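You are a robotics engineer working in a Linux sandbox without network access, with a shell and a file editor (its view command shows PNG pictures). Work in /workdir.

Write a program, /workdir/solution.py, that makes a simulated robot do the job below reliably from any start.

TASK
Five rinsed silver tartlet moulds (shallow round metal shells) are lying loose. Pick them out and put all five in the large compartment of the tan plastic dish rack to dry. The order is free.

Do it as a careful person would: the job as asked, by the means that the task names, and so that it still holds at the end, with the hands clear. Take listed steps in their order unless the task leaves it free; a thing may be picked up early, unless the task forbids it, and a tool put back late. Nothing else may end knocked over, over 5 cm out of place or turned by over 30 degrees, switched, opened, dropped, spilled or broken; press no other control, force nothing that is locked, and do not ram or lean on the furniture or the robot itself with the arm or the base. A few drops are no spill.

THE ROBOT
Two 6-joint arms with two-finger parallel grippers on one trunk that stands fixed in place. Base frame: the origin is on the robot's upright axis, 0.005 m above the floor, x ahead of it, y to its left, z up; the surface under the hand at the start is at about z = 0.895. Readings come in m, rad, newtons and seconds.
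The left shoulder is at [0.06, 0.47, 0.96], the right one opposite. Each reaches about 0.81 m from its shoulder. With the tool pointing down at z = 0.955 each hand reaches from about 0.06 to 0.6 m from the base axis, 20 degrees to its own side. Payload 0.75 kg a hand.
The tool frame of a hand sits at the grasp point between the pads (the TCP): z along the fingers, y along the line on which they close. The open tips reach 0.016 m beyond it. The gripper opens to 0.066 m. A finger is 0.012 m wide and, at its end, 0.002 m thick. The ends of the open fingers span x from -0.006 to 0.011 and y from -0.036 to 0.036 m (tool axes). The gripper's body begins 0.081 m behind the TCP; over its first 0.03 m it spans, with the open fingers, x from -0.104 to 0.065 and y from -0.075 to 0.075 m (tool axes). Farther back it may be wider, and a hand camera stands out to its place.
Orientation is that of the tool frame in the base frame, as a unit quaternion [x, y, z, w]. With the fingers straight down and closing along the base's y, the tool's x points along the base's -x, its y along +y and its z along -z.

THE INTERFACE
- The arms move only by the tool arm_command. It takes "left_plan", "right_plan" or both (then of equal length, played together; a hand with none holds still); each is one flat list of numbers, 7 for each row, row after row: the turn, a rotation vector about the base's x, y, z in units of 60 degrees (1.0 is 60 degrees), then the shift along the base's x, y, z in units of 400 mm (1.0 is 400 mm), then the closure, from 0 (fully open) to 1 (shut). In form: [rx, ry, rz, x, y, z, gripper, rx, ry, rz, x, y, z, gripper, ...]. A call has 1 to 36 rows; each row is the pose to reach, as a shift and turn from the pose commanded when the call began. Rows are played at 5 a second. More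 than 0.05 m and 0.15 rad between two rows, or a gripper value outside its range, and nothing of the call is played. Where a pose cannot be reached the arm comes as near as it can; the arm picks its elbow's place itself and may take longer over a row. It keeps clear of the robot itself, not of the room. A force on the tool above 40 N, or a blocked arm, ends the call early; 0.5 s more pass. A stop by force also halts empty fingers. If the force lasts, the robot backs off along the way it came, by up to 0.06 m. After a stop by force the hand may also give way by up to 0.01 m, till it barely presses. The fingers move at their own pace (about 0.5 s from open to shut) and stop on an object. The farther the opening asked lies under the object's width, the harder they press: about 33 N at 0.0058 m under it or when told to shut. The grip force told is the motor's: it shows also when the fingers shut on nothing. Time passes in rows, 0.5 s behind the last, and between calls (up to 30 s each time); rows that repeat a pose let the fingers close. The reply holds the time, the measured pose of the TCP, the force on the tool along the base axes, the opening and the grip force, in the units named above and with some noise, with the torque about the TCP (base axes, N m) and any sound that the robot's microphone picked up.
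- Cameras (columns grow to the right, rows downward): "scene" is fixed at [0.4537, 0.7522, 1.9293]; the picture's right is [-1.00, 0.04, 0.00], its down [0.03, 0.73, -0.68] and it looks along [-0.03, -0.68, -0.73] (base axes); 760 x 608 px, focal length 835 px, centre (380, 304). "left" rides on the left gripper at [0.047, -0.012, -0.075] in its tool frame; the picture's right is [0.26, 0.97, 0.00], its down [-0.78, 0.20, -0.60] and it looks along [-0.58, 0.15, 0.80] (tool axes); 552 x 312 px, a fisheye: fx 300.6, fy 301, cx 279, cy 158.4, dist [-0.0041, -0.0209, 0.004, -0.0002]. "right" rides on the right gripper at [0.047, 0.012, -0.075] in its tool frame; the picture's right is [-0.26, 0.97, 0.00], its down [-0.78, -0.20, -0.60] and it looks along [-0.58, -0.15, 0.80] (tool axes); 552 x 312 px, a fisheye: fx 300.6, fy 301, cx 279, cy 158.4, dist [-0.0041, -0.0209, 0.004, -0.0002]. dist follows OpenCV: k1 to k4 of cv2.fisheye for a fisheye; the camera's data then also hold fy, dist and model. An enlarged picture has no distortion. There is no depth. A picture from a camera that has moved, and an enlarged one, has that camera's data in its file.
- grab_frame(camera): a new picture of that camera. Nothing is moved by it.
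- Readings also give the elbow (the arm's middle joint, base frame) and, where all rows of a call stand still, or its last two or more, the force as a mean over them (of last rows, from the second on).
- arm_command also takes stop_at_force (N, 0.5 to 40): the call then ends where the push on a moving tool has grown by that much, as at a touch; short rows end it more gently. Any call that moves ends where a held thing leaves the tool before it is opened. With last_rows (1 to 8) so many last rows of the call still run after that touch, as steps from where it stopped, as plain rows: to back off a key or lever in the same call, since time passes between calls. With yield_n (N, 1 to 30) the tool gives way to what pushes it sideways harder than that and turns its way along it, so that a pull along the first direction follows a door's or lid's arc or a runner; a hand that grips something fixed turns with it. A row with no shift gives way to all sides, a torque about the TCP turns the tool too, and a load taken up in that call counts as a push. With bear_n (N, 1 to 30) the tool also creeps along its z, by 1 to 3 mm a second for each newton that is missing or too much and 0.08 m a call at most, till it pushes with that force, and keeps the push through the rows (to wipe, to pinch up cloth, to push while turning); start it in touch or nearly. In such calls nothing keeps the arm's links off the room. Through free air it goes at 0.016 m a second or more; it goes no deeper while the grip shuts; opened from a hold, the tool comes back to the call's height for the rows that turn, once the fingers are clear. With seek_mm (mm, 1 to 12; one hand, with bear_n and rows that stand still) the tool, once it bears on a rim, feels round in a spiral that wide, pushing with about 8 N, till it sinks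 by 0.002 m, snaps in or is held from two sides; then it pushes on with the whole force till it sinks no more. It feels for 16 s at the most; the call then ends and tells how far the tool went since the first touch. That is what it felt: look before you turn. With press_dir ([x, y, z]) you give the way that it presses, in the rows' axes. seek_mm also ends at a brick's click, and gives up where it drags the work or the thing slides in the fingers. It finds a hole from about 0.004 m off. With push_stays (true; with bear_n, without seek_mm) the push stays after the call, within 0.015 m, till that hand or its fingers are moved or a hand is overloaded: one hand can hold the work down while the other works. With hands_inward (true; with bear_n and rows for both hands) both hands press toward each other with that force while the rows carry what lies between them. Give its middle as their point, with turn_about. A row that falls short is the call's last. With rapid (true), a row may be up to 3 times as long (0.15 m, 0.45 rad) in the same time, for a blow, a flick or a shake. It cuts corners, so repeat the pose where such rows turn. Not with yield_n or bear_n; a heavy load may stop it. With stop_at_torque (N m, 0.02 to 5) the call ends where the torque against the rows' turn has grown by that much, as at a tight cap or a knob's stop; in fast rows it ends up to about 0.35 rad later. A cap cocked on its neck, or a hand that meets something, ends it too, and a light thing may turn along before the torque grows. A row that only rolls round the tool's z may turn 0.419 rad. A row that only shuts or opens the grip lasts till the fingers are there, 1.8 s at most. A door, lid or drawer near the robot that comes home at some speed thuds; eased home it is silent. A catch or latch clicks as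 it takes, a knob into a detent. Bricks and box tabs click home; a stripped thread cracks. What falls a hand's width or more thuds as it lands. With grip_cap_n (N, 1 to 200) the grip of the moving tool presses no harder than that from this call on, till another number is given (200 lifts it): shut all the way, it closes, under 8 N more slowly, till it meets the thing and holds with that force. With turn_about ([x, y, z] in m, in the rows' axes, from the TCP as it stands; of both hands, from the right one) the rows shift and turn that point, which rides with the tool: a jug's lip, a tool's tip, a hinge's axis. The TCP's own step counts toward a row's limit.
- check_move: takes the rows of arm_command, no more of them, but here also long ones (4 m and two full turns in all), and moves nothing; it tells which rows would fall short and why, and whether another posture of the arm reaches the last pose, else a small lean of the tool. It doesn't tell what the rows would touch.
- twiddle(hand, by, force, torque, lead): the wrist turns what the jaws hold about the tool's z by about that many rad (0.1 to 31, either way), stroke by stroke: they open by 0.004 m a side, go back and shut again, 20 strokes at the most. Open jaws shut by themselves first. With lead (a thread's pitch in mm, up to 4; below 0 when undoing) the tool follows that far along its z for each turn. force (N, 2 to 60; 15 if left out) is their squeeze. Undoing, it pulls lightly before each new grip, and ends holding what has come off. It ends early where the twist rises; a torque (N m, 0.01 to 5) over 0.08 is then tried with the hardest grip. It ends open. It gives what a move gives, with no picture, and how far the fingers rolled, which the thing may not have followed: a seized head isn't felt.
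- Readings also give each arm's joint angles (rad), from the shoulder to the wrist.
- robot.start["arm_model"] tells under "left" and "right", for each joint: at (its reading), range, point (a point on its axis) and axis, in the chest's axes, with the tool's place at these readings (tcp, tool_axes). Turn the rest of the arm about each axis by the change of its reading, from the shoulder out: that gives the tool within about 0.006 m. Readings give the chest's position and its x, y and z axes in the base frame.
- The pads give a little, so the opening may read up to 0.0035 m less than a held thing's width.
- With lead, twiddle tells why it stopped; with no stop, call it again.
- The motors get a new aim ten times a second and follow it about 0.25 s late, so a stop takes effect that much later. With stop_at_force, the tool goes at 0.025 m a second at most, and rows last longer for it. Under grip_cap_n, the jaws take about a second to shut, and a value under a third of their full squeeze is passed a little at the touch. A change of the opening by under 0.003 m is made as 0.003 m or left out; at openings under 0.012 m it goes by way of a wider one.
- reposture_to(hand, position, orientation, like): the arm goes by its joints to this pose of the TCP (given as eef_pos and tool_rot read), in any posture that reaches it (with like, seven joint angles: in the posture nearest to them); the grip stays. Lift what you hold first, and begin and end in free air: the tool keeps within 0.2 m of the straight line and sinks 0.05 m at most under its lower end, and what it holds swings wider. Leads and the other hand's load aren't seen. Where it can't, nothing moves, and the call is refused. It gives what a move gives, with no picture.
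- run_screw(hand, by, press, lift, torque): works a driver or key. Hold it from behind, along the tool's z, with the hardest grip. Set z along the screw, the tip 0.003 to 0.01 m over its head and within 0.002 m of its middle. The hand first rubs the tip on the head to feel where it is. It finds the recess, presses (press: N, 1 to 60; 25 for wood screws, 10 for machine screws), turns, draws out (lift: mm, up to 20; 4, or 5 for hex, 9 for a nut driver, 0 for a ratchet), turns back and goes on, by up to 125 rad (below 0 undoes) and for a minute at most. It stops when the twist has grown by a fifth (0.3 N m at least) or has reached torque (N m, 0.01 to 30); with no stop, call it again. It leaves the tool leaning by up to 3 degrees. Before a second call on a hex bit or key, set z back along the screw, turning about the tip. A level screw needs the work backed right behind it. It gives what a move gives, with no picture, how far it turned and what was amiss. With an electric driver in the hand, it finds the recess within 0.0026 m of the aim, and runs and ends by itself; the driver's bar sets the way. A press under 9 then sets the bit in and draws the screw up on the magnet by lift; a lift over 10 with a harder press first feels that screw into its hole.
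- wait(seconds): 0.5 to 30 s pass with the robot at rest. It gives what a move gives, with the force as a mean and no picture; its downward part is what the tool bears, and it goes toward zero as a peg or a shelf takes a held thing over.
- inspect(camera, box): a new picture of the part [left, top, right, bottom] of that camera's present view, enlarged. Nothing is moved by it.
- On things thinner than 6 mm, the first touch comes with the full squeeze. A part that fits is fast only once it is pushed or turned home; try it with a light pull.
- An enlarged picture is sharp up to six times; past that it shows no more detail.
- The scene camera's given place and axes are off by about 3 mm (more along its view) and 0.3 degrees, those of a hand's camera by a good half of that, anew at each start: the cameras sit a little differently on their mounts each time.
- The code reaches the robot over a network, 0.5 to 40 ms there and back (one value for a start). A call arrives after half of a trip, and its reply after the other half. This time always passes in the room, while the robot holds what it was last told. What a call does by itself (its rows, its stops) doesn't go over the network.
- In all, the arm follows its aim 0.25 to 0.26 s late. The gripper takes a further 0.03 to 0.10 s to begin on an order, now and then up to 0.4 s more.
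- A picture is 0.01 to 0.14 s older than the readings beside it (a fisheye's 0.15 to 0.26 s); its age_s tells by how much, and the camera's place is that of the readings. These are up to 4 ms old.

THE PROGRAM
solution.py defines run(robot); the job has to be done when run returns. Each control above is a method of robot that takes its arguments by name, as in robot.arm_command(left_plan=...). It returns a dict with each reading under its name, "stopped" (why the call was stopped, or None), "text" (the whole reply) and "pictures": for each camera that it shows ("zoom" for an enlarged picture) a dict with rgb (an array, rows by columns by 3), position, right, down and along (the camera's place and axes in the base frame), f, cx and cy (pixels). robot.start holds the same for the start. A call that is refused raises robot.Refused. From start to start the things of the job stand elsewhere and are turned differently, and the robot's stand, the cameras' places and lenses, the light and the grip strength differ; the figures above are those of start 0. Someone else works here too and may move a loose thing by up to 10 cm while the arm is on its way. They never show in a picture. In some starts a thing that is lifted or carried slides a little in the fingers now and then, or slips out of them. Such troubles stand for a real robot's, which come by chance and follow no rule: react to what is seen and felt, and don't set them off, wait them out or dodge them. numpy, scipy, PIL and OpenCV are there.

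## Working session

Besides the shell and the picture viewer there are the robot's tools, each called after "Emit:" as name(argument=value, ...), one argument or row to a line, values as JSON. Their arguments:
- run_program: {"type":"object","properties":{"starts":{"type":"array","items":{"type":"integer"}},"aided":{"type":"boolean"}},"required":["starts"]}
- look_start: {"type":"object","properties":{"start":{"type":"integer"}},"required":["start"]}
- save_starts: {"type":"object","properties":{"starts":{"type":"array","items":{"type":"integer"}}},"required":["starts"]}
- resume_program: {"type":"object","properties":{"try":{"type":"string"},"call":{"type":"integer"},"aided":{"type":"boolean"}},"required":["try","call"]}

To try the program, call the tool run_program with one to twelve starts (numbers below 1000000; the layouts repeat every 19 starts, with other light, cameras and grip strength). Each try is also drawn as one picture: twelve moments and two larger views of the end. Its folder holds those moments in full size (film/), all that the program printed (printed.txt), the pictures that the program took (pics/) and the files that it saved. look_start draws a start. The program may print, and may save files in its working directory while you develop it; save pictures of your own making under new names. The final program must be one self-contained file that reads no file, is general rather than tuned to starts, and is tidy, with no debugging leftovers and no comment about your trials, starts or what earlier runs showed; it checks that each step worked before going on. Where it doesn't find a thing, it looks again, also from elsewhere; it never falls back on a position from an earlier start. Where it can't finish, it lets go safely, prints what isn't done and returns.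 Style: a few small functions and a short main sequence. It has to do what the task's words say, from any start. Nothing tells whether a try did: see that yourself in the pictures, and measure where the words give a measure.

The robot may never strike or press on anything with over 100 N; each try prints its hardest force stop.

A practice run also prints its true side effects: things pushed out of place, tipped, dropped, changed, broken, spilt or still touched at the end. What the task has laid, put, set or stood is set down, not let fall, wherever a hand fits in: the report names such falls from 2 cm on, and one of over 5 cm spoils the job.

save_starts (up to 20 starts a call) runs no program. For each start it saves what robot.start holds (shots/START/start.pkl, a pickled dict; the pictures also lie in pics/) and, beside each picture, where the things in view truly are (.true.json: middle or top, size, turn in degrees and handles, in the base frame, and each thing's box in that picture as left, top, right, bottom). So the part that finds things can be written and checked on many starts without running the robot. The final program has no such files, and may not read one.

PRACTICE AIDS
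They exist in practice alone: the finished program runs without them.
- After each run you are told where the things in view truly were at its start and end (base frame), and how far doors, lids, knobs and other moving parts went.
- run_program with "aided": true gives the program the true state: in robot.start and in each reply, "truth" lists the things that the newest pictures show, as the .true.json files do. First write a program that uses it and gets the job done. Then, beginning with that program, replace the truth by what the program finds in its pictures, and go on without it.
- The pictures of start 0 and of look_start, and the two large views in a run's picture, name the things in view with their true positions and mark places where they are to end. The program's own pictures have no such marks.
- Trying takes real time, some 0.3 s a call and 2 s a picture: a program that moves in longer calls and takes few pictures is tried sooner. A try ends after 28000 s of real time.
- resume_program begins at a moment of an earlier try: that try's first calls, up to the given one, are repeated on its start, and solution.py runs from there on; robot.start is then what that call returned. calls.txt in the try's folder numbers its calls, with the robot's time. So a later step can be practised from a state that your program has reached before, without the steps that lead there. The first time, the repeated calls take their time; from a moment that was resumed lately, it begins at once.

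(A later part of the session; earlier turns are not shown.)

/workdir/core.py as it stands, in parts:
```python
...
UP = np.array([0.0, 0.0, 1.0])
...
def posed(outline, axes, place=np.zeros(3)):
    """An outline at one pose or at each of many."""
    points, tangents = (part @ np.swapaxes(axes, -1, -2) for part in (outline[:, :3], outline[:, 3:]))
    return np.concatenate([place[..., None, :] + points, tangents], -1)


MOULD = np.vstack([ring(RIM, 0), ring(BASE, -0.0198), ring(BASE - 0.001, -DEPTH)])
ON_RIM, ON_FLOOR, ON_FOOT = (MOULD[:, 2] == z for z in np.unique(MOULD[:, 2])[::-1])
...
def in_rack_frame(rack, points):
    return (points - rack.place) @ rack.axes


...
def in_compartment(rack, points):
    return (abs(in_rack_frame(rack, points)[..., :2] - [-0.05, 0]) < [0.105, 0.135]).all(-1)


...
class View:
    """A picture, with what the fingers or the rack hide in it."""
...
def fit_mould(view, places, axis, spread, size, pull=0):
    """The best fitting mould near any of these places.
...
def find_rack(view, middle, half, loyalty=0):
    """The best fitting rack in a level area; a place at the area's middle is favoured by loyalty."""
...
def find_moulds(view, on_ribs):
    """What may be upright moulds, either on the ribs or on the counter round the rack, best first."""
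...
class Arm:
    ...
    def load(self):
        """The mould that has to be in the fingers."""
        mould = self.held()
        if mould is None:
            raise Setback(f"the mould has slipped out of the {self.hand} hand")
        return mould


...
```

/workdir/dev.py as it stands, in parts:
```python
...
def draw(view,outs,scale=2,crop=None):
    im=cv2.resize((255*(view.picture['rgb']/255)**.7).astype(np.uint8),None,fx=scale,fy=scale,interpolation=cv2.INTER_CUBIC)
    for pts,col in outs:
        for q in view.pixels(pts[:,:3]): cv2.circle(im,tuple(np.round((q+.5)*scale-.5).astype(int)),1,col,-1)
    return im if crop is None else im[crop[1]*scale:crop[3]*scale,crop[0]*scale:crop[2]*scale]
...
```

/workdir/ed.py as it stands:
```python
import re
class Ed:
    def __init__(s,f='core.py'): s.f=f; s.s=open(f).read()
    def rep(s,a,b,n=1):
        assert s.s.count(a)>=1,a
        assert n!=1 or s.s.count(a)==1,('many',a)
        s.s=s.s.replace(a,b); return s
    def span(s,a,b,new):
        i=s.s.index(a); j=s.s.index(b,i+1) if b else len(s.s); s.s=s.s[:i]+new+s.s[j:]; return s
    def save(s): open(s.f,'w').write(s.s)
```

```bash
cd /workdir && for s in 130 132 133 139; do echo "=== $s"; grep -v " rack \|reading_error\|emulated" runs/022_start$s/log.txt | grep -A7 "SLIP" | cut -c1-175;  grep -v "^ \|^#" runs/022_start$s/log.txt | sort | uniq -c; done; grep "dish" runs/022_start130/log.txt | cut -c1-250
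```

```text
=== 130
#44 SLIP at [370, -165, 1037]
   #53 near [385, -197, 979] sc 0.69 tilt 1 err [2, 5, 6] ttilt 0
#56 CHOOSE right [385, -197, 979] [ 20. -31.]
   #60 near [385, -196, 974] sc 0.69 tilt 3 err [2, 7, 1] ttilt 0
   #63 near [384, -196, 974] sc 0.64 tilt 3 err [2, 6, 1] ttilt 0
   #69 held [402, -178, 1033] sc 0.71 tilt 0 err [-1, 8, 2] ttilt 2 tool [-5, -35, 18] w 0.0017
#70 PUT right [-118, -97, -14] [  7. -31.]
   #75 held [382, -227, 1018] sc 0.65 tilt 1 err [0, 8, 1] ttilt 2 tool [-4, -36, 18] w 0.0017
--
#102 SLIP at [314, 12, 1030]
   #111 near [348, -30, 981] sc 0.60 tilt 1 err [-1, -5, 33] ttilt 20
#114 CHOOSE right [348, -30, 981] [187. -31.]
   #118 near [357, -32, 965] sc 0.55 tilt 2 err [9, -7, 17] ttilt 20
   #121 near [350, -25, 955] sc 0.50 tilt 6 err [1, 1, 7] ttilt 20
   #122 go err [1, 1, 6] 0.008
   #126 ['stopped in row 5 (right hand): the held thing left the tool; the commanded pose is now the measured one']
the right arm stopped: stopped in row 5 (right hand): the held thing left the tool; the commanded pose is now the measured one
--
#176 SLIP at [361, -51, 1040]
   #185 near [364, 5, 990] sc 0.53 tilt 8 err [-9, 17, 25] ttilt 28
   #186 TRUE changed [('tart', [371, -11, 953], 28)]
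   #186 stock loose [(607, 158, 0.43), (466, 131, 0.4)] stowed [[-122, -88]]
#189 CHOOSE left [607, 158, 923] [-130.   31.]
   #193 near [608, 118, 940] sc 0.13 tilt 4 err [-47, -75, 7] ttilt 0
the left hand does not find the mould
   #197 TRUE changed [('tart', [655, 193, 921], 0)]
      1 Not done: 1 of the 5 moulds have not been seen in the large compartment.
      1 maxF 31
      1 the left arm stopped: emulated slip
      1 the left hand does not find the mould
      2 the right arm stopped: emulated slip
      1 the right arm stopped: stopped in row 5 (right hand): the held thing left the tool; the commanded pose is now the measured one
=== 132
#24 SLIP at [391, 11, 1029]
   #33 near [416, -64, 977] sc 0.57 tilt 1 err [-7, -37, 24] ttilt 33
#36 CHOOSE right [416, -64, 977] [189. -25.]
   #40 near [431, -95, 1000] sc 0.42 tilt 1 err [8, -69, 47] ttilt 33
   #43 near [448, -98, 1001] sc 0.38 tilt 2 err [24, -71, 48] ttilt 33
the right hand does not find the mould
   #47 TRUE changed [('tart', [423, -27, 941], 33)]
   #47 stock loose [(486, 252, 0.7), (543, 165, 0.7), (438, 155, 0.66), (343, 161, 0.61)] stowed [[-126, 56]]
--
#63 SLIP at [367, 69, 1030]
   #72 near [419, -3, 976] sc 0.38 tilt 2 err [12, -7, 2] ttilt 66
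   #73 TRUE changed [('tart', [407, 4, 962], 66), ('tart', [422, -30, 942], 37)]
   #73 stock loose [(488, 254, 0.67), (549, 168, 0.64), (455, 152, 0.63)] stowed [[-126, 56]]
#76 CHOOSE left [488, 254, 922] [-117.   31.]
   #80 near [461, 271, 923] sc 0.68 tilt 3 err [0, 6, -9] ttilt 0
   #83 near [462, 272, 922] sc 0.67 tilt 2 err [1, 7, -10] ttilt 0
   #89 held [464, 272, 1031] sc 0.69 tilt 1 err [1, 7, -9] ttilt 3 tool [1, 36, 20] w 0.004
--
#119 SLIP at [539, -177, 975]
   #121 held [578, -186, 972] sc 0.73 tilt 0 err [-6, -1, -1] ttilt 1 tool [1, -33, 23] w 0.0015
   #122 TRUE changed [('tart', [584, -185, 961], 1)]
#122 PUT right [17, -97, -14] [ 79. -31.]
   #128 held [587, -178, 1006] sc 0.73 tilt 2 err [-6, 0, 0] ttilt 2 tool [1, -33, 27] w 0.0015
   #134 near [579, -187, 968] sc 0.70 tilt 1 err [-1, 0, -4] ttilt 0
   #138 TRUE changed [('tart', [580, -187, 960], 0)]
   #138 stock loose [(547, 169, 0.67), (454, 153, 0.65)] stowed [[14, -97], [-126, 56]]
      1 Not done: 1 of the 5 moulds have not been seen in the large compartment.
      1 maxF 29
      2 the left arm stopped: emulated slip
      1 the right arm stopped: emulated slip
      1 the right hand does not find the mould
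=== 133
#29 SLIP at [450, -186, 1008]
   #38 near [452, -232, 974] sc 0.61 tilt 4 err [3, -8, 5] ttilt 0
#41 CHOOSE right [452, -232, 974] [ 11. -25.]
   #45 near [449, -221, 975] sc 0.64 tilt 1 err [0, 4, 6] ttilt 0
   #48 near [450, -222, 971] sc 0.66 tilt 3 err [1, 2, 2] ttilt 0
#52 SLIP at [452, -172, 998]
   #54 held [454, -204, 987] sc 0.68 tilt 9 err [2, 11, 18] ttilt 0 tool [3, -24, 23] w 0.0
   #55 TRUE changed [('tart', [452, -213, 957], 0)]
#55 PUT right [-118, -97, -14] [  2. -25.]
the mould has slipped out of the right hand
   #70 near [452, -220, 972] sc 0.77 tilt 4 err [0, -7, 3] ttilt 0
#73 CHOOSE right [452, -220, 972] [ 13. -25.]
   #77 near [453, -210, 974] sc 0.63 tilt 1 err [1, 3, 5] ttilt 0
--
#114 SLIP at [399, 203, 964]
   #123 near [427, 173, 930] sc 0.75 tilt 2 err [-5, 1, 1] ttilt 0
#126 CHOOSE left [427, 173, 930] [-129.   31.]
   #130 near [428, 179, 930] sc 0.71 tilt 1 err [-4, 7, 1] ttilt 0
   #133 near [431, 179, 929] sc 0.65 tilt 1 err [-1, 7, 0] ttilt 0
   #139 held [435, 179, 1040] sc 0.66 tilt 2 err [-3, 6, 1] ttilt 1 tool [2, 36, 20] w 0.0041
#140 PASS left Grip(hand='right', side=-1)
   #143 held [430, 2, 1037] sc 0.64 tilt 3 err [-1, 8, 5] ttilt 3 tool [2, 35, 19] w 0.0041
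      1 maxF 35
      1 the left arm stopped: emulated slip
      1 the mould has slipped out of the right hand
      2 the right arm stopped: emulated slip
=== 139
#29 SLIP at [400, -484, 992]
   #31 held [376, -517, 996] sc 0.49 tilt 4 err [-13, 4, 31] ttilt 0 tool [19, -33, 16] w 0.0
   #32 TRUE changed [('tart', [388, -521, 953], 0)]
#32 PUT right [-118, -97, -14] [ -9. -31.]
the mould has slipped out of the right hand
   #47 near [386, -523, 963] sc 0.66 tilt 3 err [-2, -3, -2] ttilt 0
#50 CHOOSE right [386, -523, 963] [-19. -31.]
   #54 near [389, -524, 968] sc 0.61 tilt 1 err [1, -3, 3] ttilt 0
--
#148 SLIP at [479, -147, 956]
   #157 near [520, -142, 922] sc 0.75 tilt 0 err [2, -6, -3] ttilt 0
#160 CHOOSE right [520, -142, 922] [105. -31.]
   #164 near [520, -137, 921] sc 0.68 tilt 1 err [2, -2, -4] ttilt 0
   #167 near [519, -136, 922] sc 0.67 tilt 2 err [1, -1, -3] ttilt 0
   #173 held [520, -138, 1037] sc 0.63 tilt 1 err [-2, -2, -1] ttilt 2 tool [2, -35, 17] w 0.0019
#174 PUT right [-118, 38, -14] [-136.  -31.]
   #180 held [406, -386, 1018] sc 0.73 tilt 1 err [2, -3, 0] ttilt 1 tool [2, -35, 18] w 0.0019
      1 maxF 28
      1 the mould has slipped out of the right hand
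      2 the right arm stopped: emulated slip
   #136 TRUE changed [('tart', [354, 17, 941], 32), ('dish', [450, -80, 913], None), ('tart', [380, -174, 961], 0)]
```

```bash
cd /workdir && python - <<'E'
from ed import Ed
e=Ed()
e.rep("@ rack.axes.T + 1e-9\n","@ rack.axes.T + 1e-9 * UP\n")
e.rep('''def room_at(points''','''def beside_ribs(rack, place):
    return in_compartment(rack, place) and in_rack_frame(rack, place)[1] > 0.05


def room_at(points''')
e.rep("A mould that has slipped out of a hand; it is taken up again, even if it has landed in the rack.","A mould that has slipped out of a hand, unless it has sunk into the compartment beside the ribs.")
e.rep("        return [mould] if mould else []\n","        return [mould] if mould and not beside_ribs(self.rack, mould.place) else []\n")
e.save()
E
cp core.py solution.py; python -c "import solution"; grep -n "LAST\|truth\|open(" solution.py; wc -l solution.py; head -c 1500 runs/022_start139/calls.txt; ls runs/022_start139
```

```text
805 solution.py
1 1.6 s arm_command
2 2.9 s arm_command
3 6.8 s arm_command
4 8.4 s arm_command
5 9.7 s arm_command
6 13.5 s arm_command
7 13.5 s grab_frame
8 16.4 s grab_frame
9 22.5 s arm_command
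10 24.6 s arm_command
11 25.7 s wait
12 25.7 s grab_frame
13 29.3 s arm_command
14 30.3 s wait
15 30.3 s grab_frame
16 34.0 s arm_command
17 35.2 s arm_command
18 37.3 s arm_command
19 39.3 s arm_command
20 40.3 s wait
21 40.3 s grab_frame
22 41.5 s grab_frame
23 48.1 s arm_command
24 49.5 s arm_command
25 49.5 s grab_frame
26 51.9 s wait
27 51.9 s grab_frame
28 55.7 s arm_command
29 58.4 s arm_command
30 59.5 s wait
31 59.5 s grab_frame
32 60.6 s grab_frame
33 63.7 s arm_command
34 65.1 s arm_command
35 66.4 s arm_command
36 66.5 s grab_frame
37 69.0 s wait
38 69.0 s grab_frame
39 71.2 s wait
40 71.2 s grab_frame
41 74.3 s arm_command
42 75.9 s arm_command
43 77.2 s arm_command
44 81.6 s arm_command
45 86.2 s arm_command
46 87.2 s wait
47 87.2 s grab_frame
48 91.0 s arm_command
49 92.3 s arm_command
50 96.5 s arm_command
51 101.5 s arm_command
52 103.0 s arm_command
53 104.0 s wait
54 104.1 s grab_frame
55 107.7 s arm_command
56 108.7 s wait
57 108.8 s grab_frame
58 112.5 s arm_command
59 113.7 s arm_command
60 116.2 s arm_command
61 117.5 s arm_command
62 118.6 s wait
63 118.6 s grab_frame
64 119.9 s grab_frame
65 123.0 s arm_command
66 124.3 s arm_command
67 124.3 s grab_frame
68 126.6 s wait
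69 126.7 s grab_frame
70 130.6 s arm_command
71 132.5 s arm_command
72 133.7 s arm_command
73 135.8 s acalls.txt
film
film.png
log.pkl
log.txt
pics
printed.txt
solution.py
```

Emit:
run_program(
  starts=[152,153,154,155,156,157,158,159,160,161],
)

```text
start 152: the program ran to its end; ended at 411 s after 225 calls; force stops 0; side effects: none; picture: runs/023_start152/film.png
truly, at the start (base frame, m): tartlet mould middle [0.388, 0.088, 0.91], turned -92.0 degrees; dish rack top [0.523, -0.132, 0.902], turned -89.0 degrees; tartlet mould middle [0.43, 0.17, 0.91], turned -89.0 degrees; tartlet mould middle [0.482, 0.075, 0.91], turned -89.0 degrees; tartlet mould middle [0.535, 0.168, 0.91], turned -89.0 degrees; tartlet mould middle [0.673, 0.139, 0.91], turned 89.0 degrees; microwave door middle [0.566, -0.515, 1.039], turned to 0.0 degrees (shut 0.0, open 100.0); microwave power dial middle [0.541, -0.74, 1.093], turned to 180.0 degrees (shut 0.0, open 180.0); microwave timer dial middle [0.541, -0.74, 0.994], turned to 0.0 degrees (shut 0.0, open 300.0); chopping board middle [0.688, -0.565, 1.177], turned -87.0 degrees; cheese board middle [0.688, -0.565, 1.192], turned -92.0 degrees
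truly, at the end (base frame, m): tartlet mould middle [0.434, -0.221, 0.95], turned 159.0 degrees; dish rack top [0.515, -0.128, 0.902], turned -90.0 degrees; tartlet mould middle [0.571, -0.085, 0.95], turned -141.0 degrees; tartlet mould middle [0.437, -0.095, 0.95], turned -106.0 degrees; tartlet mould middle [0.574, -0.217, 0.95], turned 133.0 degrees; tartlet mould middle [0.507, -0.152, 0.95], turned -15.0 degrees; dishwasher start button middle [0.32, -0.254, 0.717], slid to -0.0 (shut 0.0, open 0.003)
truly, parts that move: microwave door turns from 0 (shut) to 100 (open) degrees: 0 at the start, 0 to 0 on the way, 0 at the end; microwave power dial turns from 0 (shut) to 180 (open) degrees: 180 at the start, 180 to 180 on the way, 180 at the end; microwave timer dial turns from 0 (shut) to 300 (open) degrees: 0 at the start, 0 to 0 on the way, 0 at the end; eco button slides from 0 (shut) to 3 (open) mm: -0 at the start, -0 to -0 on the way, -0 at the end; dishwasher power button slides from 0 (shut) to 3 (open) mm: -0 at the start, -0 to -0 on the way, -0 at the end; tap spout turns from -20 (shut) to 75 (open) degrees: 0 at the start, 0 to 0 on the way, 0 at the end; tap lever turns from 0 (shut) to 28 (open) degrees: -0 at the start, -0 to -0 on the way, -0 at the end; dishwasher start button slides from 0 (shut) to 3 (open) mm: -0 at the start, -0 to -0 on the way, -0 at the end
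the left hand does not find the mould

start 153: the program ran to its end; ended at 442 s after 244 calls; force stops 0; side effects: none; picture: runs/023_start153/film.png
truly, at the start (base frame, m): tartlet mould middle [0.33, 0.123, 0.912], turned -91.0 degrees; dish rack top [0.468, -0.095, 0.904], turned -89.0 degrees; tartlet mould middle [0.371, 0.205, 0.912], turned -89.0 degrees; tartlet mould middle [0.424, 0.112, 0.912], turned -88.0 degrees; tartlet mould middle [0.475, 0.205, 0.912], turned -89.0 degrees; tartlet mould middle [0.624, 0.217, 0.912], turned -158.0 degrees; microwave door middle [0.516, -0.478, 1.041], turned to 0.0 degrees (shut 0.0, open 100.0); microwave power dial middle [0.494, -0.703, 1.095], turned to 180.0 degrees (shut 0.0, open 180.0); chopping board middle [0.639, -0.526, 1.179], turned -87.0 degrees; microwave timer dial middle [0.494, -0.703, 0.996], turned to 0.0 degrees (shut 0.0, open 300.0); cheese board middle [0.639, -0.526, 1.194], turned -92.0 degrees; microwave turntable middle [0.666, -0.482, 0.946], turned to 0.0 degrees (shut 0.0, open 90.0)
truly, at the end (base frame, m): tartlet mould middle [0.524, -0.073, 0.952], turned -125.0 degrees; dish rack top [0.464, -0.101, 0.904], turned -88.0 degrees; tartlet mould middle [0.386, -0.207, 0.952], turned 72.0 degrees; tartlet mould middle [0.53, -0.202, 0.952], turned 160.0 degrees; tartlet mould middle [0.385, -0.067, 0.952], turned -150.0 degrees; tartlet mould middle [0.456, -0.147, 0.952], turned 104.0 degrees; dish rack middle [0.504, -0.099, 0.939], turned -88.0 degrees
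truly, parts that move: microwave door turns from 0 (shut) to 100 (open) degrees: 0 at the start, 0 to 0 on the way, 0 at the end; microwave power dial turns from 0 (shut) to 180 (open) degrees: 180 at the start, 180 to 180 on the way, 180 at the end; microwave timer dial turns from 0 (shut) to 300 (open) degrees: 0 at the start, 0 to 0 on the way, 0 at the end; microwave turntable turns from 0 (shut) to 90 (open) degrees: 0 at the start, 0 to 0 on the way, 0 at the end; tap spout turns from -20 (shut) to 75 (open) degrees: 0 at the start, 0 to 0 on the way, 0 at the end; tap lever turns from 0 (shut) to 28 (open) degrees: -0 at the start, -0 to -0 on the way, -0 at the end
the left hand does not find the mould

start 154: the program ran to its end; ended at 455 s after 253 calls; force stops 0; side effects: none; picture: runs/023_start154/film.png
truly, at the start (base frame, m): tartlet mould middle [0.383, 0.12, 0.923], turned -89.0 degrees; dish rack top [0.518, -0.126, 0.915], turned -80.0 degrees; tartlet mould middle [0.419, 0.205, 0.923], turned -86.0 degrees; tartlet mould middle [0.477, 0.114, 0.923], turned -85.0 degrees; tartlet mould middle [0.524, 0.21, 0.923], turned -86.0 degrees; tartlet mould middle [0.581, 0.124, 0.923], turned -86.0 degrees; microwave door middle [0.598, -0.47, 1.051], turned to 0.0 degrees (shut 0.0, open 100.0); microwave power dial middle [0.588, -0.696, 1.106], turned to 180.0 degrees (shut 0.0, open 180.0); microwave timer dial middle [0.588, -0.696, 1.007], turned to 0.0 degrees (shut 0.0, open 300.0); chopping board middle [0.724, -0.512, 1.19], turned -84.0 degrees; cheese board middle [0.724, -0.512, 1.205], turned -89.0 degrees
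truly, at the end (base frame, m): tartlet mould middle [0.567, -0.071, 0.963], turned -118.0 degrees; dish rack top [0.514, -0.129, 0.915], turned -80.0 degrees; tartlet mould middle [0.452, -0.232, 0.963], turned 104.0 degrees; tartlet mould middle [0.427, -0.097, 0.963], turned -66.0 degrees; tartlet mould middle [0.584, -0.212, 0.963], turned 135.0 degrees; tartlet mould middle [0.51, -0.145, 0.963], turned 80.0 degrees; dishwasher start button middle [0.336, -0.226, 0.73], slid to -0.0 (shut 0.0, open 0.003)
truly, parts that move: microwave door turns from 0 (shut) to 100 (open) degrees: 0 at the start, 0 to 0 on the way, 0 at the end; microwave power dial turns from 0 (shut) to 180 (open) degrees: 180 at the start, 180 to 180 on the way, 180 at the end; microwave timer dial turns from 0 (shut) to 300 (open) degrees: 0 at the start, 0 to 0 on the way, 0 at the end; dishwasher start button slides from 0 (shut) to 3 (open) mm: -0 at the start, -0 to -0 on the way, -0 at the end; quick wash button slides from 0 (shut) to 3 (open) mm: -0 at the start, -0 to -0 on the way, -0 at the end; tap spout turns from -20 (shut) to 75 (open) degrees: 0 at the start, 0 to 0 on the way, 0 at the end; dishwasher power button slides from 0 (shut) to 3 (open) mm: -0 at the start, -0 to -0 on the way, -0 at the end; tap lever turns from 0 (shut) to 28 (open) degrees: -0 at the start, -0 to -0 on the way, -0 at the end

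start 155: the program ran to its end; ended at 431 s after 236 calls; force stops 0; side effects: none; picture: runs/023_start155/film.png
truly, at the start (base frame, m): tartlet mould middle [0.383, 0.166, 0.923], turned -86.0 degrees; dish rack top [0.539, -0.039, 0.915], turned -84.0 degrees; tartlet mould middle [0.416, 0.251, 0.923], turned -84.0 degrees; tartlet mould middle [0.477, 0.163, 0.923], turned -83.0 degrees; tartlet mould middle [0.636, 0.302, 0.923], turned -75.0 degrees; tartlet mould middle [0.58, 0.177, 0.923], turned -84.0 degrees; microwave door middle [0.62, -0.416, 1.051], turned to 0.0 degrees (shut 0.0, open 100.0); microwave power dial middle [0.618, -0.643, 1.106], turned to 180.0 degrees (shut 0.0, open 180.0); microwave timer dial middle [0.618, -0.643, 1.007], turned to 0.0 degrees (shut 0.0, open 300.0); chopping board middle [0.747, -0.454, 1.19], turned -82.0 degrees; cheese board middle [0.747, -0.454, 1.204], turned -87.0 degrees
truly, at the end (base frame, m): tartlet mould middle [0.46, -0.03, 0.962], turned -95.0 degrees; dish rack top [0.54, -0.055, 0.915], turned -83.0 degrees; tartlet mould middle [0.615, -0.147, 0.962], turned 154.0 degrees; tartlet mould middle [0.596, -0.017, 0.962], turned -149.0 degrees; tartlet mould middle [0.473, -0.164, 0.962], turned 108.0 degrees; tartlet mould middle [0.538, -0.096, 0.962], turned 169.0 degrees
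truly, parts that move: microwave door turns from 0 (shut) to 100 (open) degrees: 0 at the start, 0 to 0 on the way, 0 at the end; microwave power dial turns from 0 (shut) to 180 (open) degrees: 180 at the start, 180 to 180 on the way, 180 at the end; microwave timer dial turns from 0 (shut) to 300 (open) degrees: 0 at the start, 0 to 0 on the way, 0 at the end; dishwasher power button slides from 0 (shut) to 3 (open) mm: -0 at the start, -0 to -0 on the way, -0 at the end; dishwasher start button slides from 0 (shut) to 3 (open) mm: -0 at the start, -0 to -0 on the way, -0 at the end; quick wash button slides from 0 (shut) to 3 (open) mm: -0 at the start, -0 to -0 on the way, -0 at the end; tap spout turns from -20 (shut) to 75 (open) degrees: 0 at the start, 0 to 0 on the way, 0 at the end; tap lever turns from 0 (shut) to 28 (open) degrees: -0 at the start, -0 to -0 on the way, -0 at the end

start 156: the program ran to its end; ended at 421 s after 231 calls; force stops 0; side effects: none; picture: runs/023_start156/film.png
truly, at the start (base frame, m): tartlet mould middle [0.336, 0.189, 0.906], turned -95.0 degrees; dish rack top [0.447, -0.08, 0.898], turned -92.0 degrees; tartlet mould middle [0.381, 0.269, 0.906], turned -92.0 degrees; tartlet mould middle [0.428, 0.172, 0.906], turned -91.0 degrees; tartlet mould middle [0.485, 0.262, 0.906], turned -92.0 degrees; tartlet mould middle [0.606, 0.156, 0.906], turned -9.0 degrees; microwave door middle [0.485, -0.422, 1.034], turned to 0.0 degrees (shut 0.0, open 100.0); chopping board middle [0.605, -0.477, 1.173], turned -90.0 degrees; cheese board middle [0.605, -0.477, 1.187], turned -95.0 degrees; microwave turntable middle [0.635, -0.436, 0.939], turned to 0.0 degrees (shut 0.0, open 90.0)
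truly, at the end (base frame, m): tartlet mould middle [0.508, -0.043, 0.945], turned -123.0 degrees; dish rack top [0.447, -0.08, 0.898], turned -92.0 degrees; tartlet mould middle [0.362, -0.171, 0.945], turned 65.0 degrees; tartlet mould middle [0.37, -0.035, 0.945], turned -147.0 degrees; tartlet mould middle [0.499, -0.18, 0.945], turned 107.0 degrees; tartlet mould middle [0.435, -0.106, 0.945], turned -119.0 degrees; microwave door middle [0.485, -0.422, 1.034], turned to 0.0 degrees (shut 0.0, open 100.0); dish rack middle [0.487, -0.082, 0.933], turned -92.0 degrees
truly, parts that move: microwave door turns from 0 (shut) to 100 (open) degrees: 0 at the start, 0 to 0 on the way, 0 at the end; microwave turntable turns from 0 (shut) to 90 (open) degrees: 0 at the start, 0 to 0 on the way, 0 at the end; tap spout turns from -20 (shut) to 75 (open) degrees: 0 at the start, 0 to 0 on the way, 0 at the end; tap lever turns from 0 (shut) to 28 (open) degrees: -0 at the start, -0 to -0 on the way, -0 at the end

start 157: the program ran to its end; ended at 451 s after 250 calls; force stops 0; side effects: none; picture: runs/023_start157/film.png
truly, at the start (base frame, m): tartlet mould middle [0.361, 0.106, 0.912], turned -97.0 degrees; dish rack top [0.478, -0.124, 0.904], turned -94.0 degrees; tartlet mould middle [0.408, 0.184, 0.912], turned -94.0 degrees; tartlet mould middle [0.453, 0.086, 0.912], turned -93.0 degrees; tartlet mould middle [0.595, 0.19, 0.912], turned -94.0 degrees; tartlet mould middle [0.557, 0.081, 0.912], turned -94.0 degrees; dish rack middle [0.518, -0.127, 0.939], turned -94.0 degrees; scouring pad middle [0.639, -0.039, 0.961], turned -94.0 degrees; steel beaker middle [0.635, -0.154, 0.956], turned -94.0 degrees; eco button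 middle [0.275, -0.101, 0.719], slid to -0.0 (shut 0.0, open 0.003)
truly, at the end (base frame, m): tartlet mould middle [0.537, -0.086, 0.952], turned -143.0 degrees; dish rack top [0.478, -0.124, 0.904], turned -94.0 degrees; tartlet mould middle [0.391, -0.217, 0.952], turned 64.0 degrees; tartlet mould middle [0.528, -0.229, 0.952], turned 154.0 degrees; tartlet mould middle [0.405, -0.083, 0.952], turned -76.0 degrees; tartlet mould middle [0.47, -0.152, 0.952], turned -164.0 degrees; dish rack middle [0.518, -0.127, 0.939], turned -94.0 degrees
truly, parts that move: eco button slides from 0 (shut) to 3 (open) mm: -0 at the start, -0 to -0 on the way, -0 at the end; tap spout turns from -20 (shut) to 75 (open) degrees: 0 at the start, 0 to 0 on the way, 0 at the end; tap lever turns from 0 (shut) to 28 (open) degrees: -0 at the start, -0 to -0 on the way, -0 at the end; microwave door turns from 0 (shut) to 100 (open) degrees: 0 at the start, 0 to 0 on the way, 0 at the end; microwave turntable turns from 0 (shut) to 90 (open) degrees: 0 at the start, 0 to 0 on the way, 0 at the end

start 158: the program ran to its end; ended at 300 s after 162 calls; force stops 0; side effects: none; picture: runs/023_start158/film.png
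truly, at the start (base frame, m): tartlet mould middle [0.364, -0.2, 0.917], turned -98.0 degrees; dish rack top [0.474, -0.433, 0.909], turned -96.0 degrees; tartlet mould middle [0.414, -0.123, 0.917], turned -96.0 degrees; tartlet mould middle [0.455, -0.222, 0.917], turned -95.0 degrees; tartlet mould middle [0.518, -0.136, 0.917], turned -96.0 degrees; tartlet mould middle [0.652, -0.198, 0.917], turned -70.0 degrees; dish rack middle [0.514, -0.437, 0.944], turned -96.0 degrees; washing-up liquid cap middle [0.633, 0.483, 1.084], turned -106.0 degrees; steel beaker middle [0.63, -0.468, 0.962], turned -96.0 degrees; scouring pad middle [0.638, -0.353, 0.967], turned -96.0 degrees; washing-up liquid bottle middle [0.633, 0.483, 0.988], turned -106.0 degrees; microwave door middle [0.475, -0.819, 1.046], turned to 0.0 degrees (shut 0.0, open 100.0); coffee maker switch middle [0.584, 0.626, 0.918], turned to -10.0 degrees (shut -10.0, open 10.0); coffee jug middle [0.647, 0.668, 1.002], turned 170.0 degrees
truly, at the end (base frame, m): tartlet mould middle [0.383, -0.526, 0.957], turned 145.0 degrees; dish rack top [0.473, -0.433, 0.909], turned -96.0 degrees; tartlet mould middle [0.534, -0.402, 0.957], turned -109.0 degrees; tartlet mould middle [0.519, -0.54, 0.957], turned -117.0 degrees; tartlet mould middle [0.399, -0.388, 0.957], turned 19.0 degrees; tartlet mould middle [0.461, -0.464, 0.957], turned -77.0 degrees; dishwasher power button middle [0.284, -0.274, 0.724], slid to -0.0 (shut 0.0, open 0.003); eco button middle [0.272, -0.403, 0.724], slid to -0.0 (shut 0.0, open 0.003)
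truly, parts that move: microwave door turns from 0 (shut) to 100 (open) degrees: 0 at the start, 0 to 0 on the way, 0 at the end; coffee maker switch turns from -10 (shut) to 10 (open) degrees: -10 at the start, -10 to -10 on the way, -10 at the end; dishwasher power button slides from 0 (shut) to 3 (open) mm: -0 at the start, -0 to -0 on the way, -0 at the end; tap spout turns from -20 (shut) to 75 (open) degrees: 0 at the start, 0 to 0 on the way, 0 at the end; tap lever turns from 0 (shut) to 28 (open) degrees: -0 at the start, -0 to -0 on the way, -0 at the end; microwave turntable turns from 0 (shut) to 90 (open) degrees: 0 at the start, 0 to 0 on the way, 0 at the end; eco button slides from 0 (shut) to 3 (open) mm: -0 at the start, -0 to -0 on the way, -0 at the end

start 159: the program ran to its end; ended at 249 s after 129 calls; force stops 0; side effects: none; picture: runs/023_start159/film.png
truly, at the start (base frame, m): tartlet mould middle [0.348, -0.371, 0.923], turned -98.0 degrees; dish rack top [0.458, -0.604, 0.915], turned -96.0 degrees; tartlet mould middle [0.398, -0.294, 0.923], turned -96.0 degrees; tartlet mould middle [0.439, -0.393, 0.923], turned -95.0 degrees; tartlet mould middle [0.518, -0.276, 0.923], turned -12.0 degrees; tartlet mould middle [0.643, -0.337, 0.923], turned -15.0 degrees; coffee filter middle [0.652, 0.493, 1.154], turned -100.0 degrees; washing-up liquid cap middle [0.618, 0.312, 1.09], turned -106.0 degrees; coffee maker switch middle [0.568, 0.455, 0.924], turned to -10.0 degrees (shut -10.0, open 10.0); coffee jug middle [0.631, 0.497, 1.008], turned 170.0 degrees; washing-up liquid bottle middle [0.618, 0.312, 0.994], turned -106.0 degrees; dish rack middle [0.498, -0.608, 0.95], turned -96.0 degrees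; coffee maker lid middle [0.705, 0.485, 1.221], turned to -0.0 degrees (shut 0.0, open 100.0); scouring pad middle [0.622, -0.524, 0.973], turned -96.0 degrees
truly, at the end (base frame, m): tartlet mould middle [0.518, -0.657, 0.963], turned -140.0 degrees; dish rack top [0.462, -0.604, 0.915], turned -96.0 degrees; tartlet mould middle [0.399, -0.294, 0.923], turned -91.0 degrees; tartlet mould middle [0.426, -0.698, 0.963], turned -161.0 degrees; tartlet mould middle [0.53, -0.564, 0.963], turned -74.0 degrees; tartlet mould middle [0.385, -0.562, 0.963], turned 107.0 degrees
truly, parts that move: coffee maker switch turns from -10 (shut) to 10 (open) degrees: -10 at the start, -10 to -10 on the way, -10 at the end; coffee maker lid turns from 0 (shut) to 100 (open) degrees: -0 at the start, -0 to -0 on the way, -0 at the end; dishwasher power button slides from 0 (shut) to 3 (open) mm: -0 at the start, -0 to -0 on the way, -0 at the end; tap spout turns from -20 (shut) to 75 (open) degrees: 0 at the start, 0 to 0 on the way, 0 at the end; tap lever turns from 0 (shut) to 28 (open) degrees: -0 at the start, -0 to -0 on the way, -0 at the end; eco button slides from 0 (shut) to 3 (open) mm: -0 at the start, -0 to -0 on the way, -0 at the end; hot wash button slides from 0 (shut) to 3 (open) mm: -0 at the start, -0 to -0 on the way, -0 at the end; microwave door turns from 0 (shut) to 100 (open) degrees: 0 at the start, 0 to 0 on the way, 0 at the end

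start 160: the program ran to its end; ended at 420 s after 230 calls; force stops 0; side effects: none; picture: runs/023_start160/film.png
truly, at the start (base frame, m): tartlet mould middle [0.338, 0.096, 0.918], turned -91.0 degrees; dish rack top [0.476, -0.121, 0.91], turned -88.0 degrees; tartlet mould middle [0.378, 0.179, 0.918], turned -88.0 degrees; tartlet mould middle [0.431, 0.085, 0.918], turned -88.0 degrees; tartlet mould middle [0.502, 0.208, 0.918], turned -4.0 degrees; tartlet mould middle [0.625, 0.17, 0.918], turned 99.0 degrees; microwave door middle [0.525, -0.504, 1.046], turned to 0.0 degrees (shut 0.0, open 100.0); microwave power dial middle [0.504, -0.729, 1.101], turned to 180.0 degrees (shut 0.0, open 180.0); chopping board middle [0.649, -0.551, 1.185], turned -86.0 degrees; cheese board middle [0.649, -0.551, 1.2], turned -91.0 degrees; microwave timer dial middle [0.504, -0.729, 1.002], turned to 0.0 degrees (shut 0.0, open 300.0); microwave turntable middle [0.676, -0.508, 0.951], turned to 0.0 degrees (shut 0.0, open 90.0)
truly, at the end (base frame, m): tartlet mould middle [0.403, -0.227, 0.958], turned 153.0 degrees; dish rack top [0.476, -0.123, 0.91], turned -88.0 degrees; tartlet mould middle [0.532, -0.081, 0.958], turned -153.0 degrees; tartlet mould middle [0.398, -0.083, 0.958], turned -78.0 degrees; tartlet mould middle [0.54, -0.22, 0.958], turned -158.0 degrees; tartlet mould middle [0.467, -0.149, 0.958], turned -22.0 degrees; dishwasher start button middle [0.275, -0.247, 0.725], slid to -0.0 (shut 0.0, open 0.003); dish rack middle [0.516, -0.121, 0.945], turned -88.0 degrees
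truly, parts that move: microwave door turns from 0 (shut) to 100 (open) degrees: 0 at the start, 0 to 0 on the way, 0 at the end; microwave power dial turns from 0 (shut) to 180 (open) degrees: 180 at the start, 180 to 180 on the way, 180 at the end; microwave timer dial turns from 0 (shut) to 300 (open) degrees: 0 at the start, 0 to 0 on the way, 0 at the end; microwave turntable turns from 0 (shut) to 90 (open) degrees: 0 at the start, 0 to 0 on the way, 0 at the end; dishwasher power button slides from 0 (shut) to 3 (open) mm: -0 at the start, -0 to -0 on the way, -0 at the end; tap spout turns from -20 (shut) to 75 (open) degrees: 0 at the start, 0 to 0 on the way, 0 at the end; tap lever turns from 0 (shut) to 28 (open) degrees: -0 at the start, -0 to -0 on the way, -0 at the end; dishwasher start button slides from 0 (shut) to 3 (open) mm: -0 at the start, -0 to -0 on the way, -0 at the end

start 161: the program ran to its end; ended at 464 s after 255 calls; force stops 0; side effects: none; picture: runs/023_start161/film.png
truly, at the start (base frame, m): tartlet mould middle [0.367, 0.167, 0.913], turned -88.0 degrees; dish rack top [0.517, -0.043, 0.905], turned -85.0 degrees; tartlet mould middle [0.403, 0.251, 0.913], turned -85.0 degrees; tartlet mould middle [0.461, 0.161, 0.913], turned -85.0 degrees; tartlet mould middle [0.508, 0.257, 0.913], turned -85.0 degrees; tartlet mould middle [0.648, 0.229, 0.913], turned 149.0 degrees; microwave door middle [0.587, -0.422, 1.041], turned to 0.0 degrees (shut 0.0, open 100.0); microwave power dial middle [0.578, -0.648, 1.096], turned to 180.0 degrees (shut 0.0, open 180.0); microwave timer dial middle [0.578, -0.648, 0.997], turned to 0.0 degrees (shut 0.0, open 300.0); chopping board middle [0.712,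 -0.463, 1.18], turned -83.0 degrees; cheese board middle [0.712, -0.463, 1.195], turned -88.0 degrees; tap spout middle [0.684, 0.475, 0.991], turned to 0.0 degrees (shut -20.0, open 75.0)
truly, at the end (base frame, m): tartlet mould middle [0.442, -0.005, 0.953], turned -113.0 degrees; dish rack top [0.517, -0.043, 0.905], turned -85.0 degrees; tartlet mould middle [0.581, -0.137, 0.953], turned 134.0 degrees; tartlet mould middle [0.451, -0.142, 0.953], turned 99.0 degrees; tartlet mould middle [0.573, 0.003, 0.953], turned -163.0 degrees; tartlet mould middle [0.513, -0.068, 0.953], turned 21.0 degrees
truly, parts that move: microwave door turns from 0 (shut) to 100 (open) degrees: 0 at the start, 0 to 0 on the way, 0 at the end; microwave power dial turns from 0 (shut) to 180 (open) degrees: 180 at the start, 180 to 180 on the way, 180 at the end; microwave timer dial turns from 0 (shut) to 300 (open) degrees: 0 at the start, 0 to 0 on the way, 0 at the end; tap spout turns from -20 (shut) to 75 (open) degrees: 0 at the start, 0 to 0 on the way, 0 at the end; dishwasher power button slides from 0 (shut) to 3 (open) mm: -0 at the start, -0 to -0 on the way, -0 at the end; dishwasher start button slides from 0 (shut) to 3 (open) mm: -0 at the start, -0 to -0 on the way, -0 at the end; quick wash button slides from 0 (shut) to 3 (open) mm: -0 at the start, -0 to -0 on the way, -0 at the end; tap lever turns from 0 (shut) to 28 (open) degrees: -0 at the start, -0 to -0 on the way, -0 at the end
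```

View /workdir/runs/023_start159/film.png

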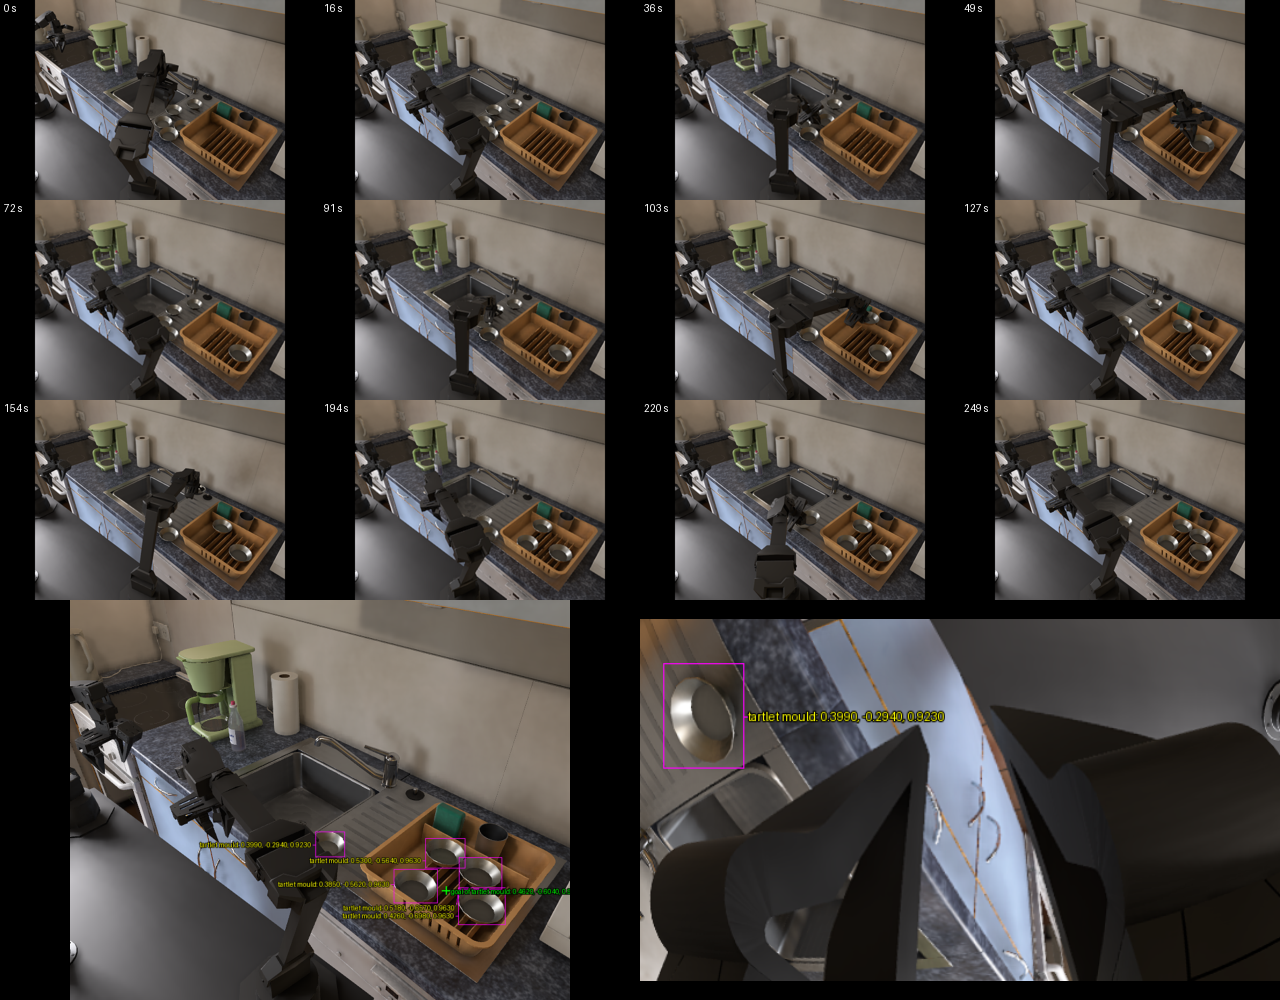

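```bash
cd /workdir && ls runs/023_start159/pics | grep scene | grep png; cat dev.py; cat runs/023_start159/pics/000_scene.json
```

```text
000_scene.png
009_scene.png
010_scene.png
028_scene.png
032_scene.png
048_scene.png
065_scene.png
069_scene.png
085_scene.png
102_scene.png
108_scene.png
123_scene.png
138_scene.png
141_scene.png
155_scene.png
import json,numpy as np,cv2,pickle
from PIL import Image
np.set_printoptions(precision=4,suppress=True,linewidth=160)
def load(p):
    p=p[:-4] if p.endswith('.png') else p
    c=json.load(open(p+'.json'))
    for k in ['position','right','down','along','dist']:
        if k in c: c[k]=np.array(c[k],float)
    c['rgb']=np.array(Image.open(p+'.png').convert('RGB'))
    return c
def ray(c,u,v):
    return c['right']*(u-c['cx'])/c['f']+c['down']*(v-c['cy'])/c['f']+c['along']
def hit(c,u,v,z):
    d=ray(c,u,v); return c['position']+d*(z-c['position'][2])/d[2]
def truth(s):
    T={}
    for c in ['scene','left','right']:
        for t in json.load(open(f'/workdir/shots/{s}/pics/000_{c}.true.json'))['things']:
            T[(t['name'],tuple(t.get('centre',t.get('top'))))]=t
    return parse_truth(T.values())
def parse_truth(T):
    M=[np.array(t['centre'])+[0,0,0.012] for t in T if t['name']=='tartlet mould']
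    r=[t for t in T if t['name']=='dish rack' and 'top' in t][0]
    a=np.radians(r['yaw']+90)
    return M,np.array([r['top'][0]+0.04*np.cos(a),r['top'][1]+0.04*np.sin(a),r['top'][2]+0.074,a])
import glob
def shots(run):
    L=pickle.load(open(f'{run}/log.pkl','rb'))
    F=[f for f in sorted(glob.glob(f'{run}/pics/*.png')) if '/000_' not in f]
    assert len(F)==len(L),(run,len(F),len(L))
    for l,f in zip(L,F): l['file']=f; l['run']=run
    return L
def pic_of(l):
    return {**l['pic'],'rgb':np.array(Image.open(l['file']).convert('RGB'))}
class FakeShot:
    def __init__(s,l): s.start=l['last']; s.l=l
    def grab_frame(s,camera): return {'pictures':{camera:pic_of(s.l)}}
def draw(view,outs,scale=2,crop=None):
    im=cv2.resize((255*(view.picture['rgb']/255)**.7).astype(np.uint8),None,fx=scale,fy=scale,interpolation=cv2.INTER_CUBIC)
    for pts,col in outs:
        for q in view.pixels(pts[:,:3]): cv2.circle(im,tuple(np.round((q+.5)*scale-.5).astype(int)),1,col,-1)
    return im if crop is None else im[crop[1]*scale:crop[3]*scale,crop[0]*scale:crop[2]*scale]
def true_rack(l,L):
    from core import Rack,turn,UP
    for k in sorted(L,key=lambda k:abs(k['n']-l['n']+.5)):
        r=[t for t in k['truth'] if t['name']=='dish rack' and 'top' in t]
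        if r:
            r=parse_truth(r)[1]; return Rack(r[:3],turn(r[3]*UP),1)
FakeShot.wait=lambda s,seconds:s.start
{"position": [-0.2378, -0.7943, 1.6679], "right": [0.6397, -0.7686, 0.0], "down": [-0.4539, -0.3778, -0.807], "along": [0.6203, 0.5163, -0.5905], "f": 619.2, "cx": 380.0, "cy": 304.0, "age_s": 0.026}
```

```bash
cd /workdir && cat > t21.py <<'E'
from dev import *; from core import *
import core
rack=None; ims=[]
for f in sorted(glob.glob('runs/023_start159/pics/*_scene.png'))[1:]:
    v=View(load(f),.8)
    rack=find_rack(v,np.array([.5,-.6,.978]),(.33,.33)); v.rack=rack
    on=find_moulds(v,True)
    print(f[-13:],round(rack.score,2),[((in_rack_frame(rack,m.place)[:2]*1000).round().astype(int).tolist(),round(float(m.score),2),round(float(fit_mould(v,[m.place],UP,[.002,.002,0,.05],40).score),2)) for m in on],'|',[((m.place[:2]*1000).round().astype(int).tolist(),round(float(m.score),2)) for m in find_moulds(v,False)])
    if f[-13:-10] in('010','155'): ims.append(draw(v,[(posed(MOULD[~ON_FOOT],np.eye(3),m.place),(0,255,0)) for m in on if m.score>.4],2,(340,290,760,560)))
Image.fromarray(np.vstack(ims)).save('pics/v.png')
E
python t21.py
```

```text
009_scene.png 0.76 [] | [([524, -267], 0.63), ([649, -328], 0.63), ([444, -384], 0.55)]
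010_scene.png 0.76 [] | [([649, -328], 0.64), ([524, -267], 0.63), ([444, -384], 0.54)]
028_scene.png 0.77 [] | [([352, -363], 0.78), ([405, -286], 0.67), ([523, -267], 0.53)]
032_scene.png 0.57 [] | [([352, -363], 0.67)]
048_scene.png 0.71 [([-70, -101], 0.75, 0.45)] | [([649, -328], 0.64), ([524, -267], 0.64), ([352, -363], 0.43)]
065_scene.png 0.7 [([-70, -102], 0.76, 0.46)] | [([350, -364], 0.77), ([649, -328], 0.6)]
069_scene.png 0.6 [([-67, -101], 0.77, 0.43)] | [([350, -365], 0.73)]
085_scene.png 0.67 [([-70, -102], 0.76, 0.45), ([18, 43], 0.75, 0.58)] | [([649, -328], 0.64), ([351, -365], 0.43)]
102_scene.png 0.66 [([-71, -102], 0.77, 0.45), ([18, 43], 0.73, 0.51)] | [([350, -364], 0.77)]
108_scene.png 0.42 [([-68, -98], 0.77, 0.47), ([-76, 45], 0.52, 0.38)] | [([405, -283], 0.4)]
123_scene.png 0.63 [([-71, -101], 0.76, 0.45), ([18, 43], 0.76, 0.59), ([-126, 31], 0.72, 0.54)] | [([351, -365], 0.45)]
138_scene.png 0.63 [([-71, -101], 0.76, 0.44), ([18, 43], 0.74, 0.59), ([-126, 30], 0.72, 0.53)] | []
141_scene.png 0.52 [([-67, -101], 0.8, 0.47), ([-122, 31], 0.72, 0.51)] | []
155_scene.png 0.62 [([-66, -101], 0.81, 0.47), ([21, -52], 0.75, 0.52), ([23, 43], 0.74, 0.52), ([-121, 31], 0.72, 0.54)] | []
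```

View /workdir/pics/v.png

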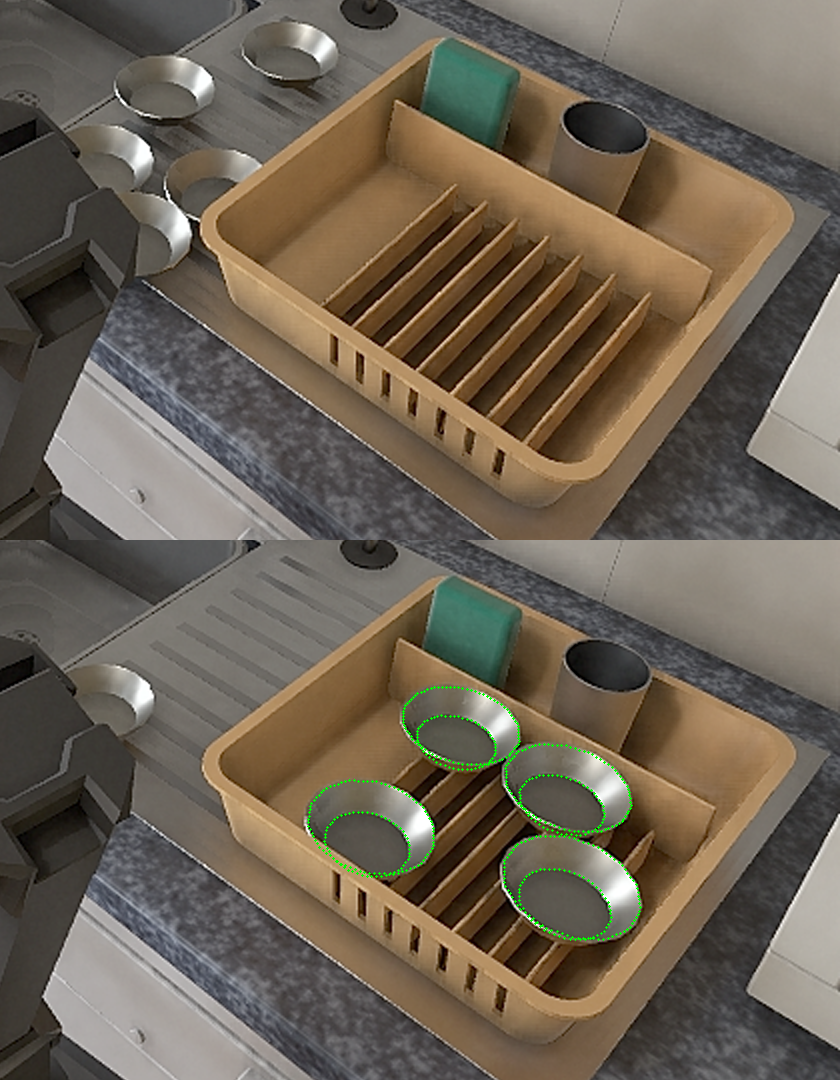

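```bash
cd /workdir && ls runs/023_start159/pics | grep png | sed -n 1,22p | tr '\n' ' '; sed -n 20,45p runs/023_start159/calls.txt | tr '\n' ';'; python - <<'E'
from dev import *
F=[f for f in sorted(glob.glob('runs/023_start159/pics/*.png')) if 30<=int(f.split('/')[-1][:3])<=48]
print(F)
ims=[]
for f in F:
    im=Image.open(f).convert('RGB')
    im=im.crop((380,280,760,495)).resize((552,312)) if 'scene' in f else im
    ims.append(np.array(im)); print(f,load(f)['position'])
while len(ims)%2: ims.append(ims[0]*0)
Image.fromarray(np.vstack([np.hstack(ims[i:i+2]) for i in range(0,len(ims),2)])).save('pics/v.png')
E
```

```text
000_left.png 000_right.png 000_scene.png 009_scene.png 010_scene.png 015_right.png 019_right.png 027_right.png 028_scene.png 032_scene.png 034_right.png 042_right.png 048_scene.png 053_right.png 057_right.png 064_right.png 065_scene.png 069_scene.png 071_right.png 080_right.png 085_scene.png 090_right.png 20 41.2 s wait;21 41.2 s grab_frame;22 42.5 s grab_frame;23 47.9 s arm_command;24 49.2 s arm_command;25 49.2 s grab_frame;26 51.5 s wait;27 51.5 s grab_frame;28 55.3 s arm_command;29 57.2 s arm_command;30 58.4 s arm_command;31 60.5 s arm_command;32 61.5 s wait;33 61.5 s grab_frame;34 64.7 s arm_command;35 66.2 s arm_command;36 71.8 s arm_command;37 71.8 s grab_frame;38 78.9 s arm_command;39 81.0 s arm_command;40 82.0 s wait;41 82.0 s grab_frame;42 85.4 s arm_command;43 86.5 s wait;44 86.5 s grab_frame;45 90.0 s arm_command;['runs/023_start159/pics/032_scene.png', 'runs/023_start159/pics/034_right.png', 'runs/023_start159/pics/042_right.png', 'runs/023_start159/pics/048_scene.png']
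runs/023_start159/pics/032_scene.png [-0.2378 -0.7943  1.6679]
runs/023_start159/pics/034_right.png [ 0.3889 -0.5894  1.0793]
runs/023_start159/pics/042_right.png [ 0.3934 -0.5793  1.0555]
runs/023_start159/pics/048_scene.png [-0.2378 -0.7943  1.6679]
```

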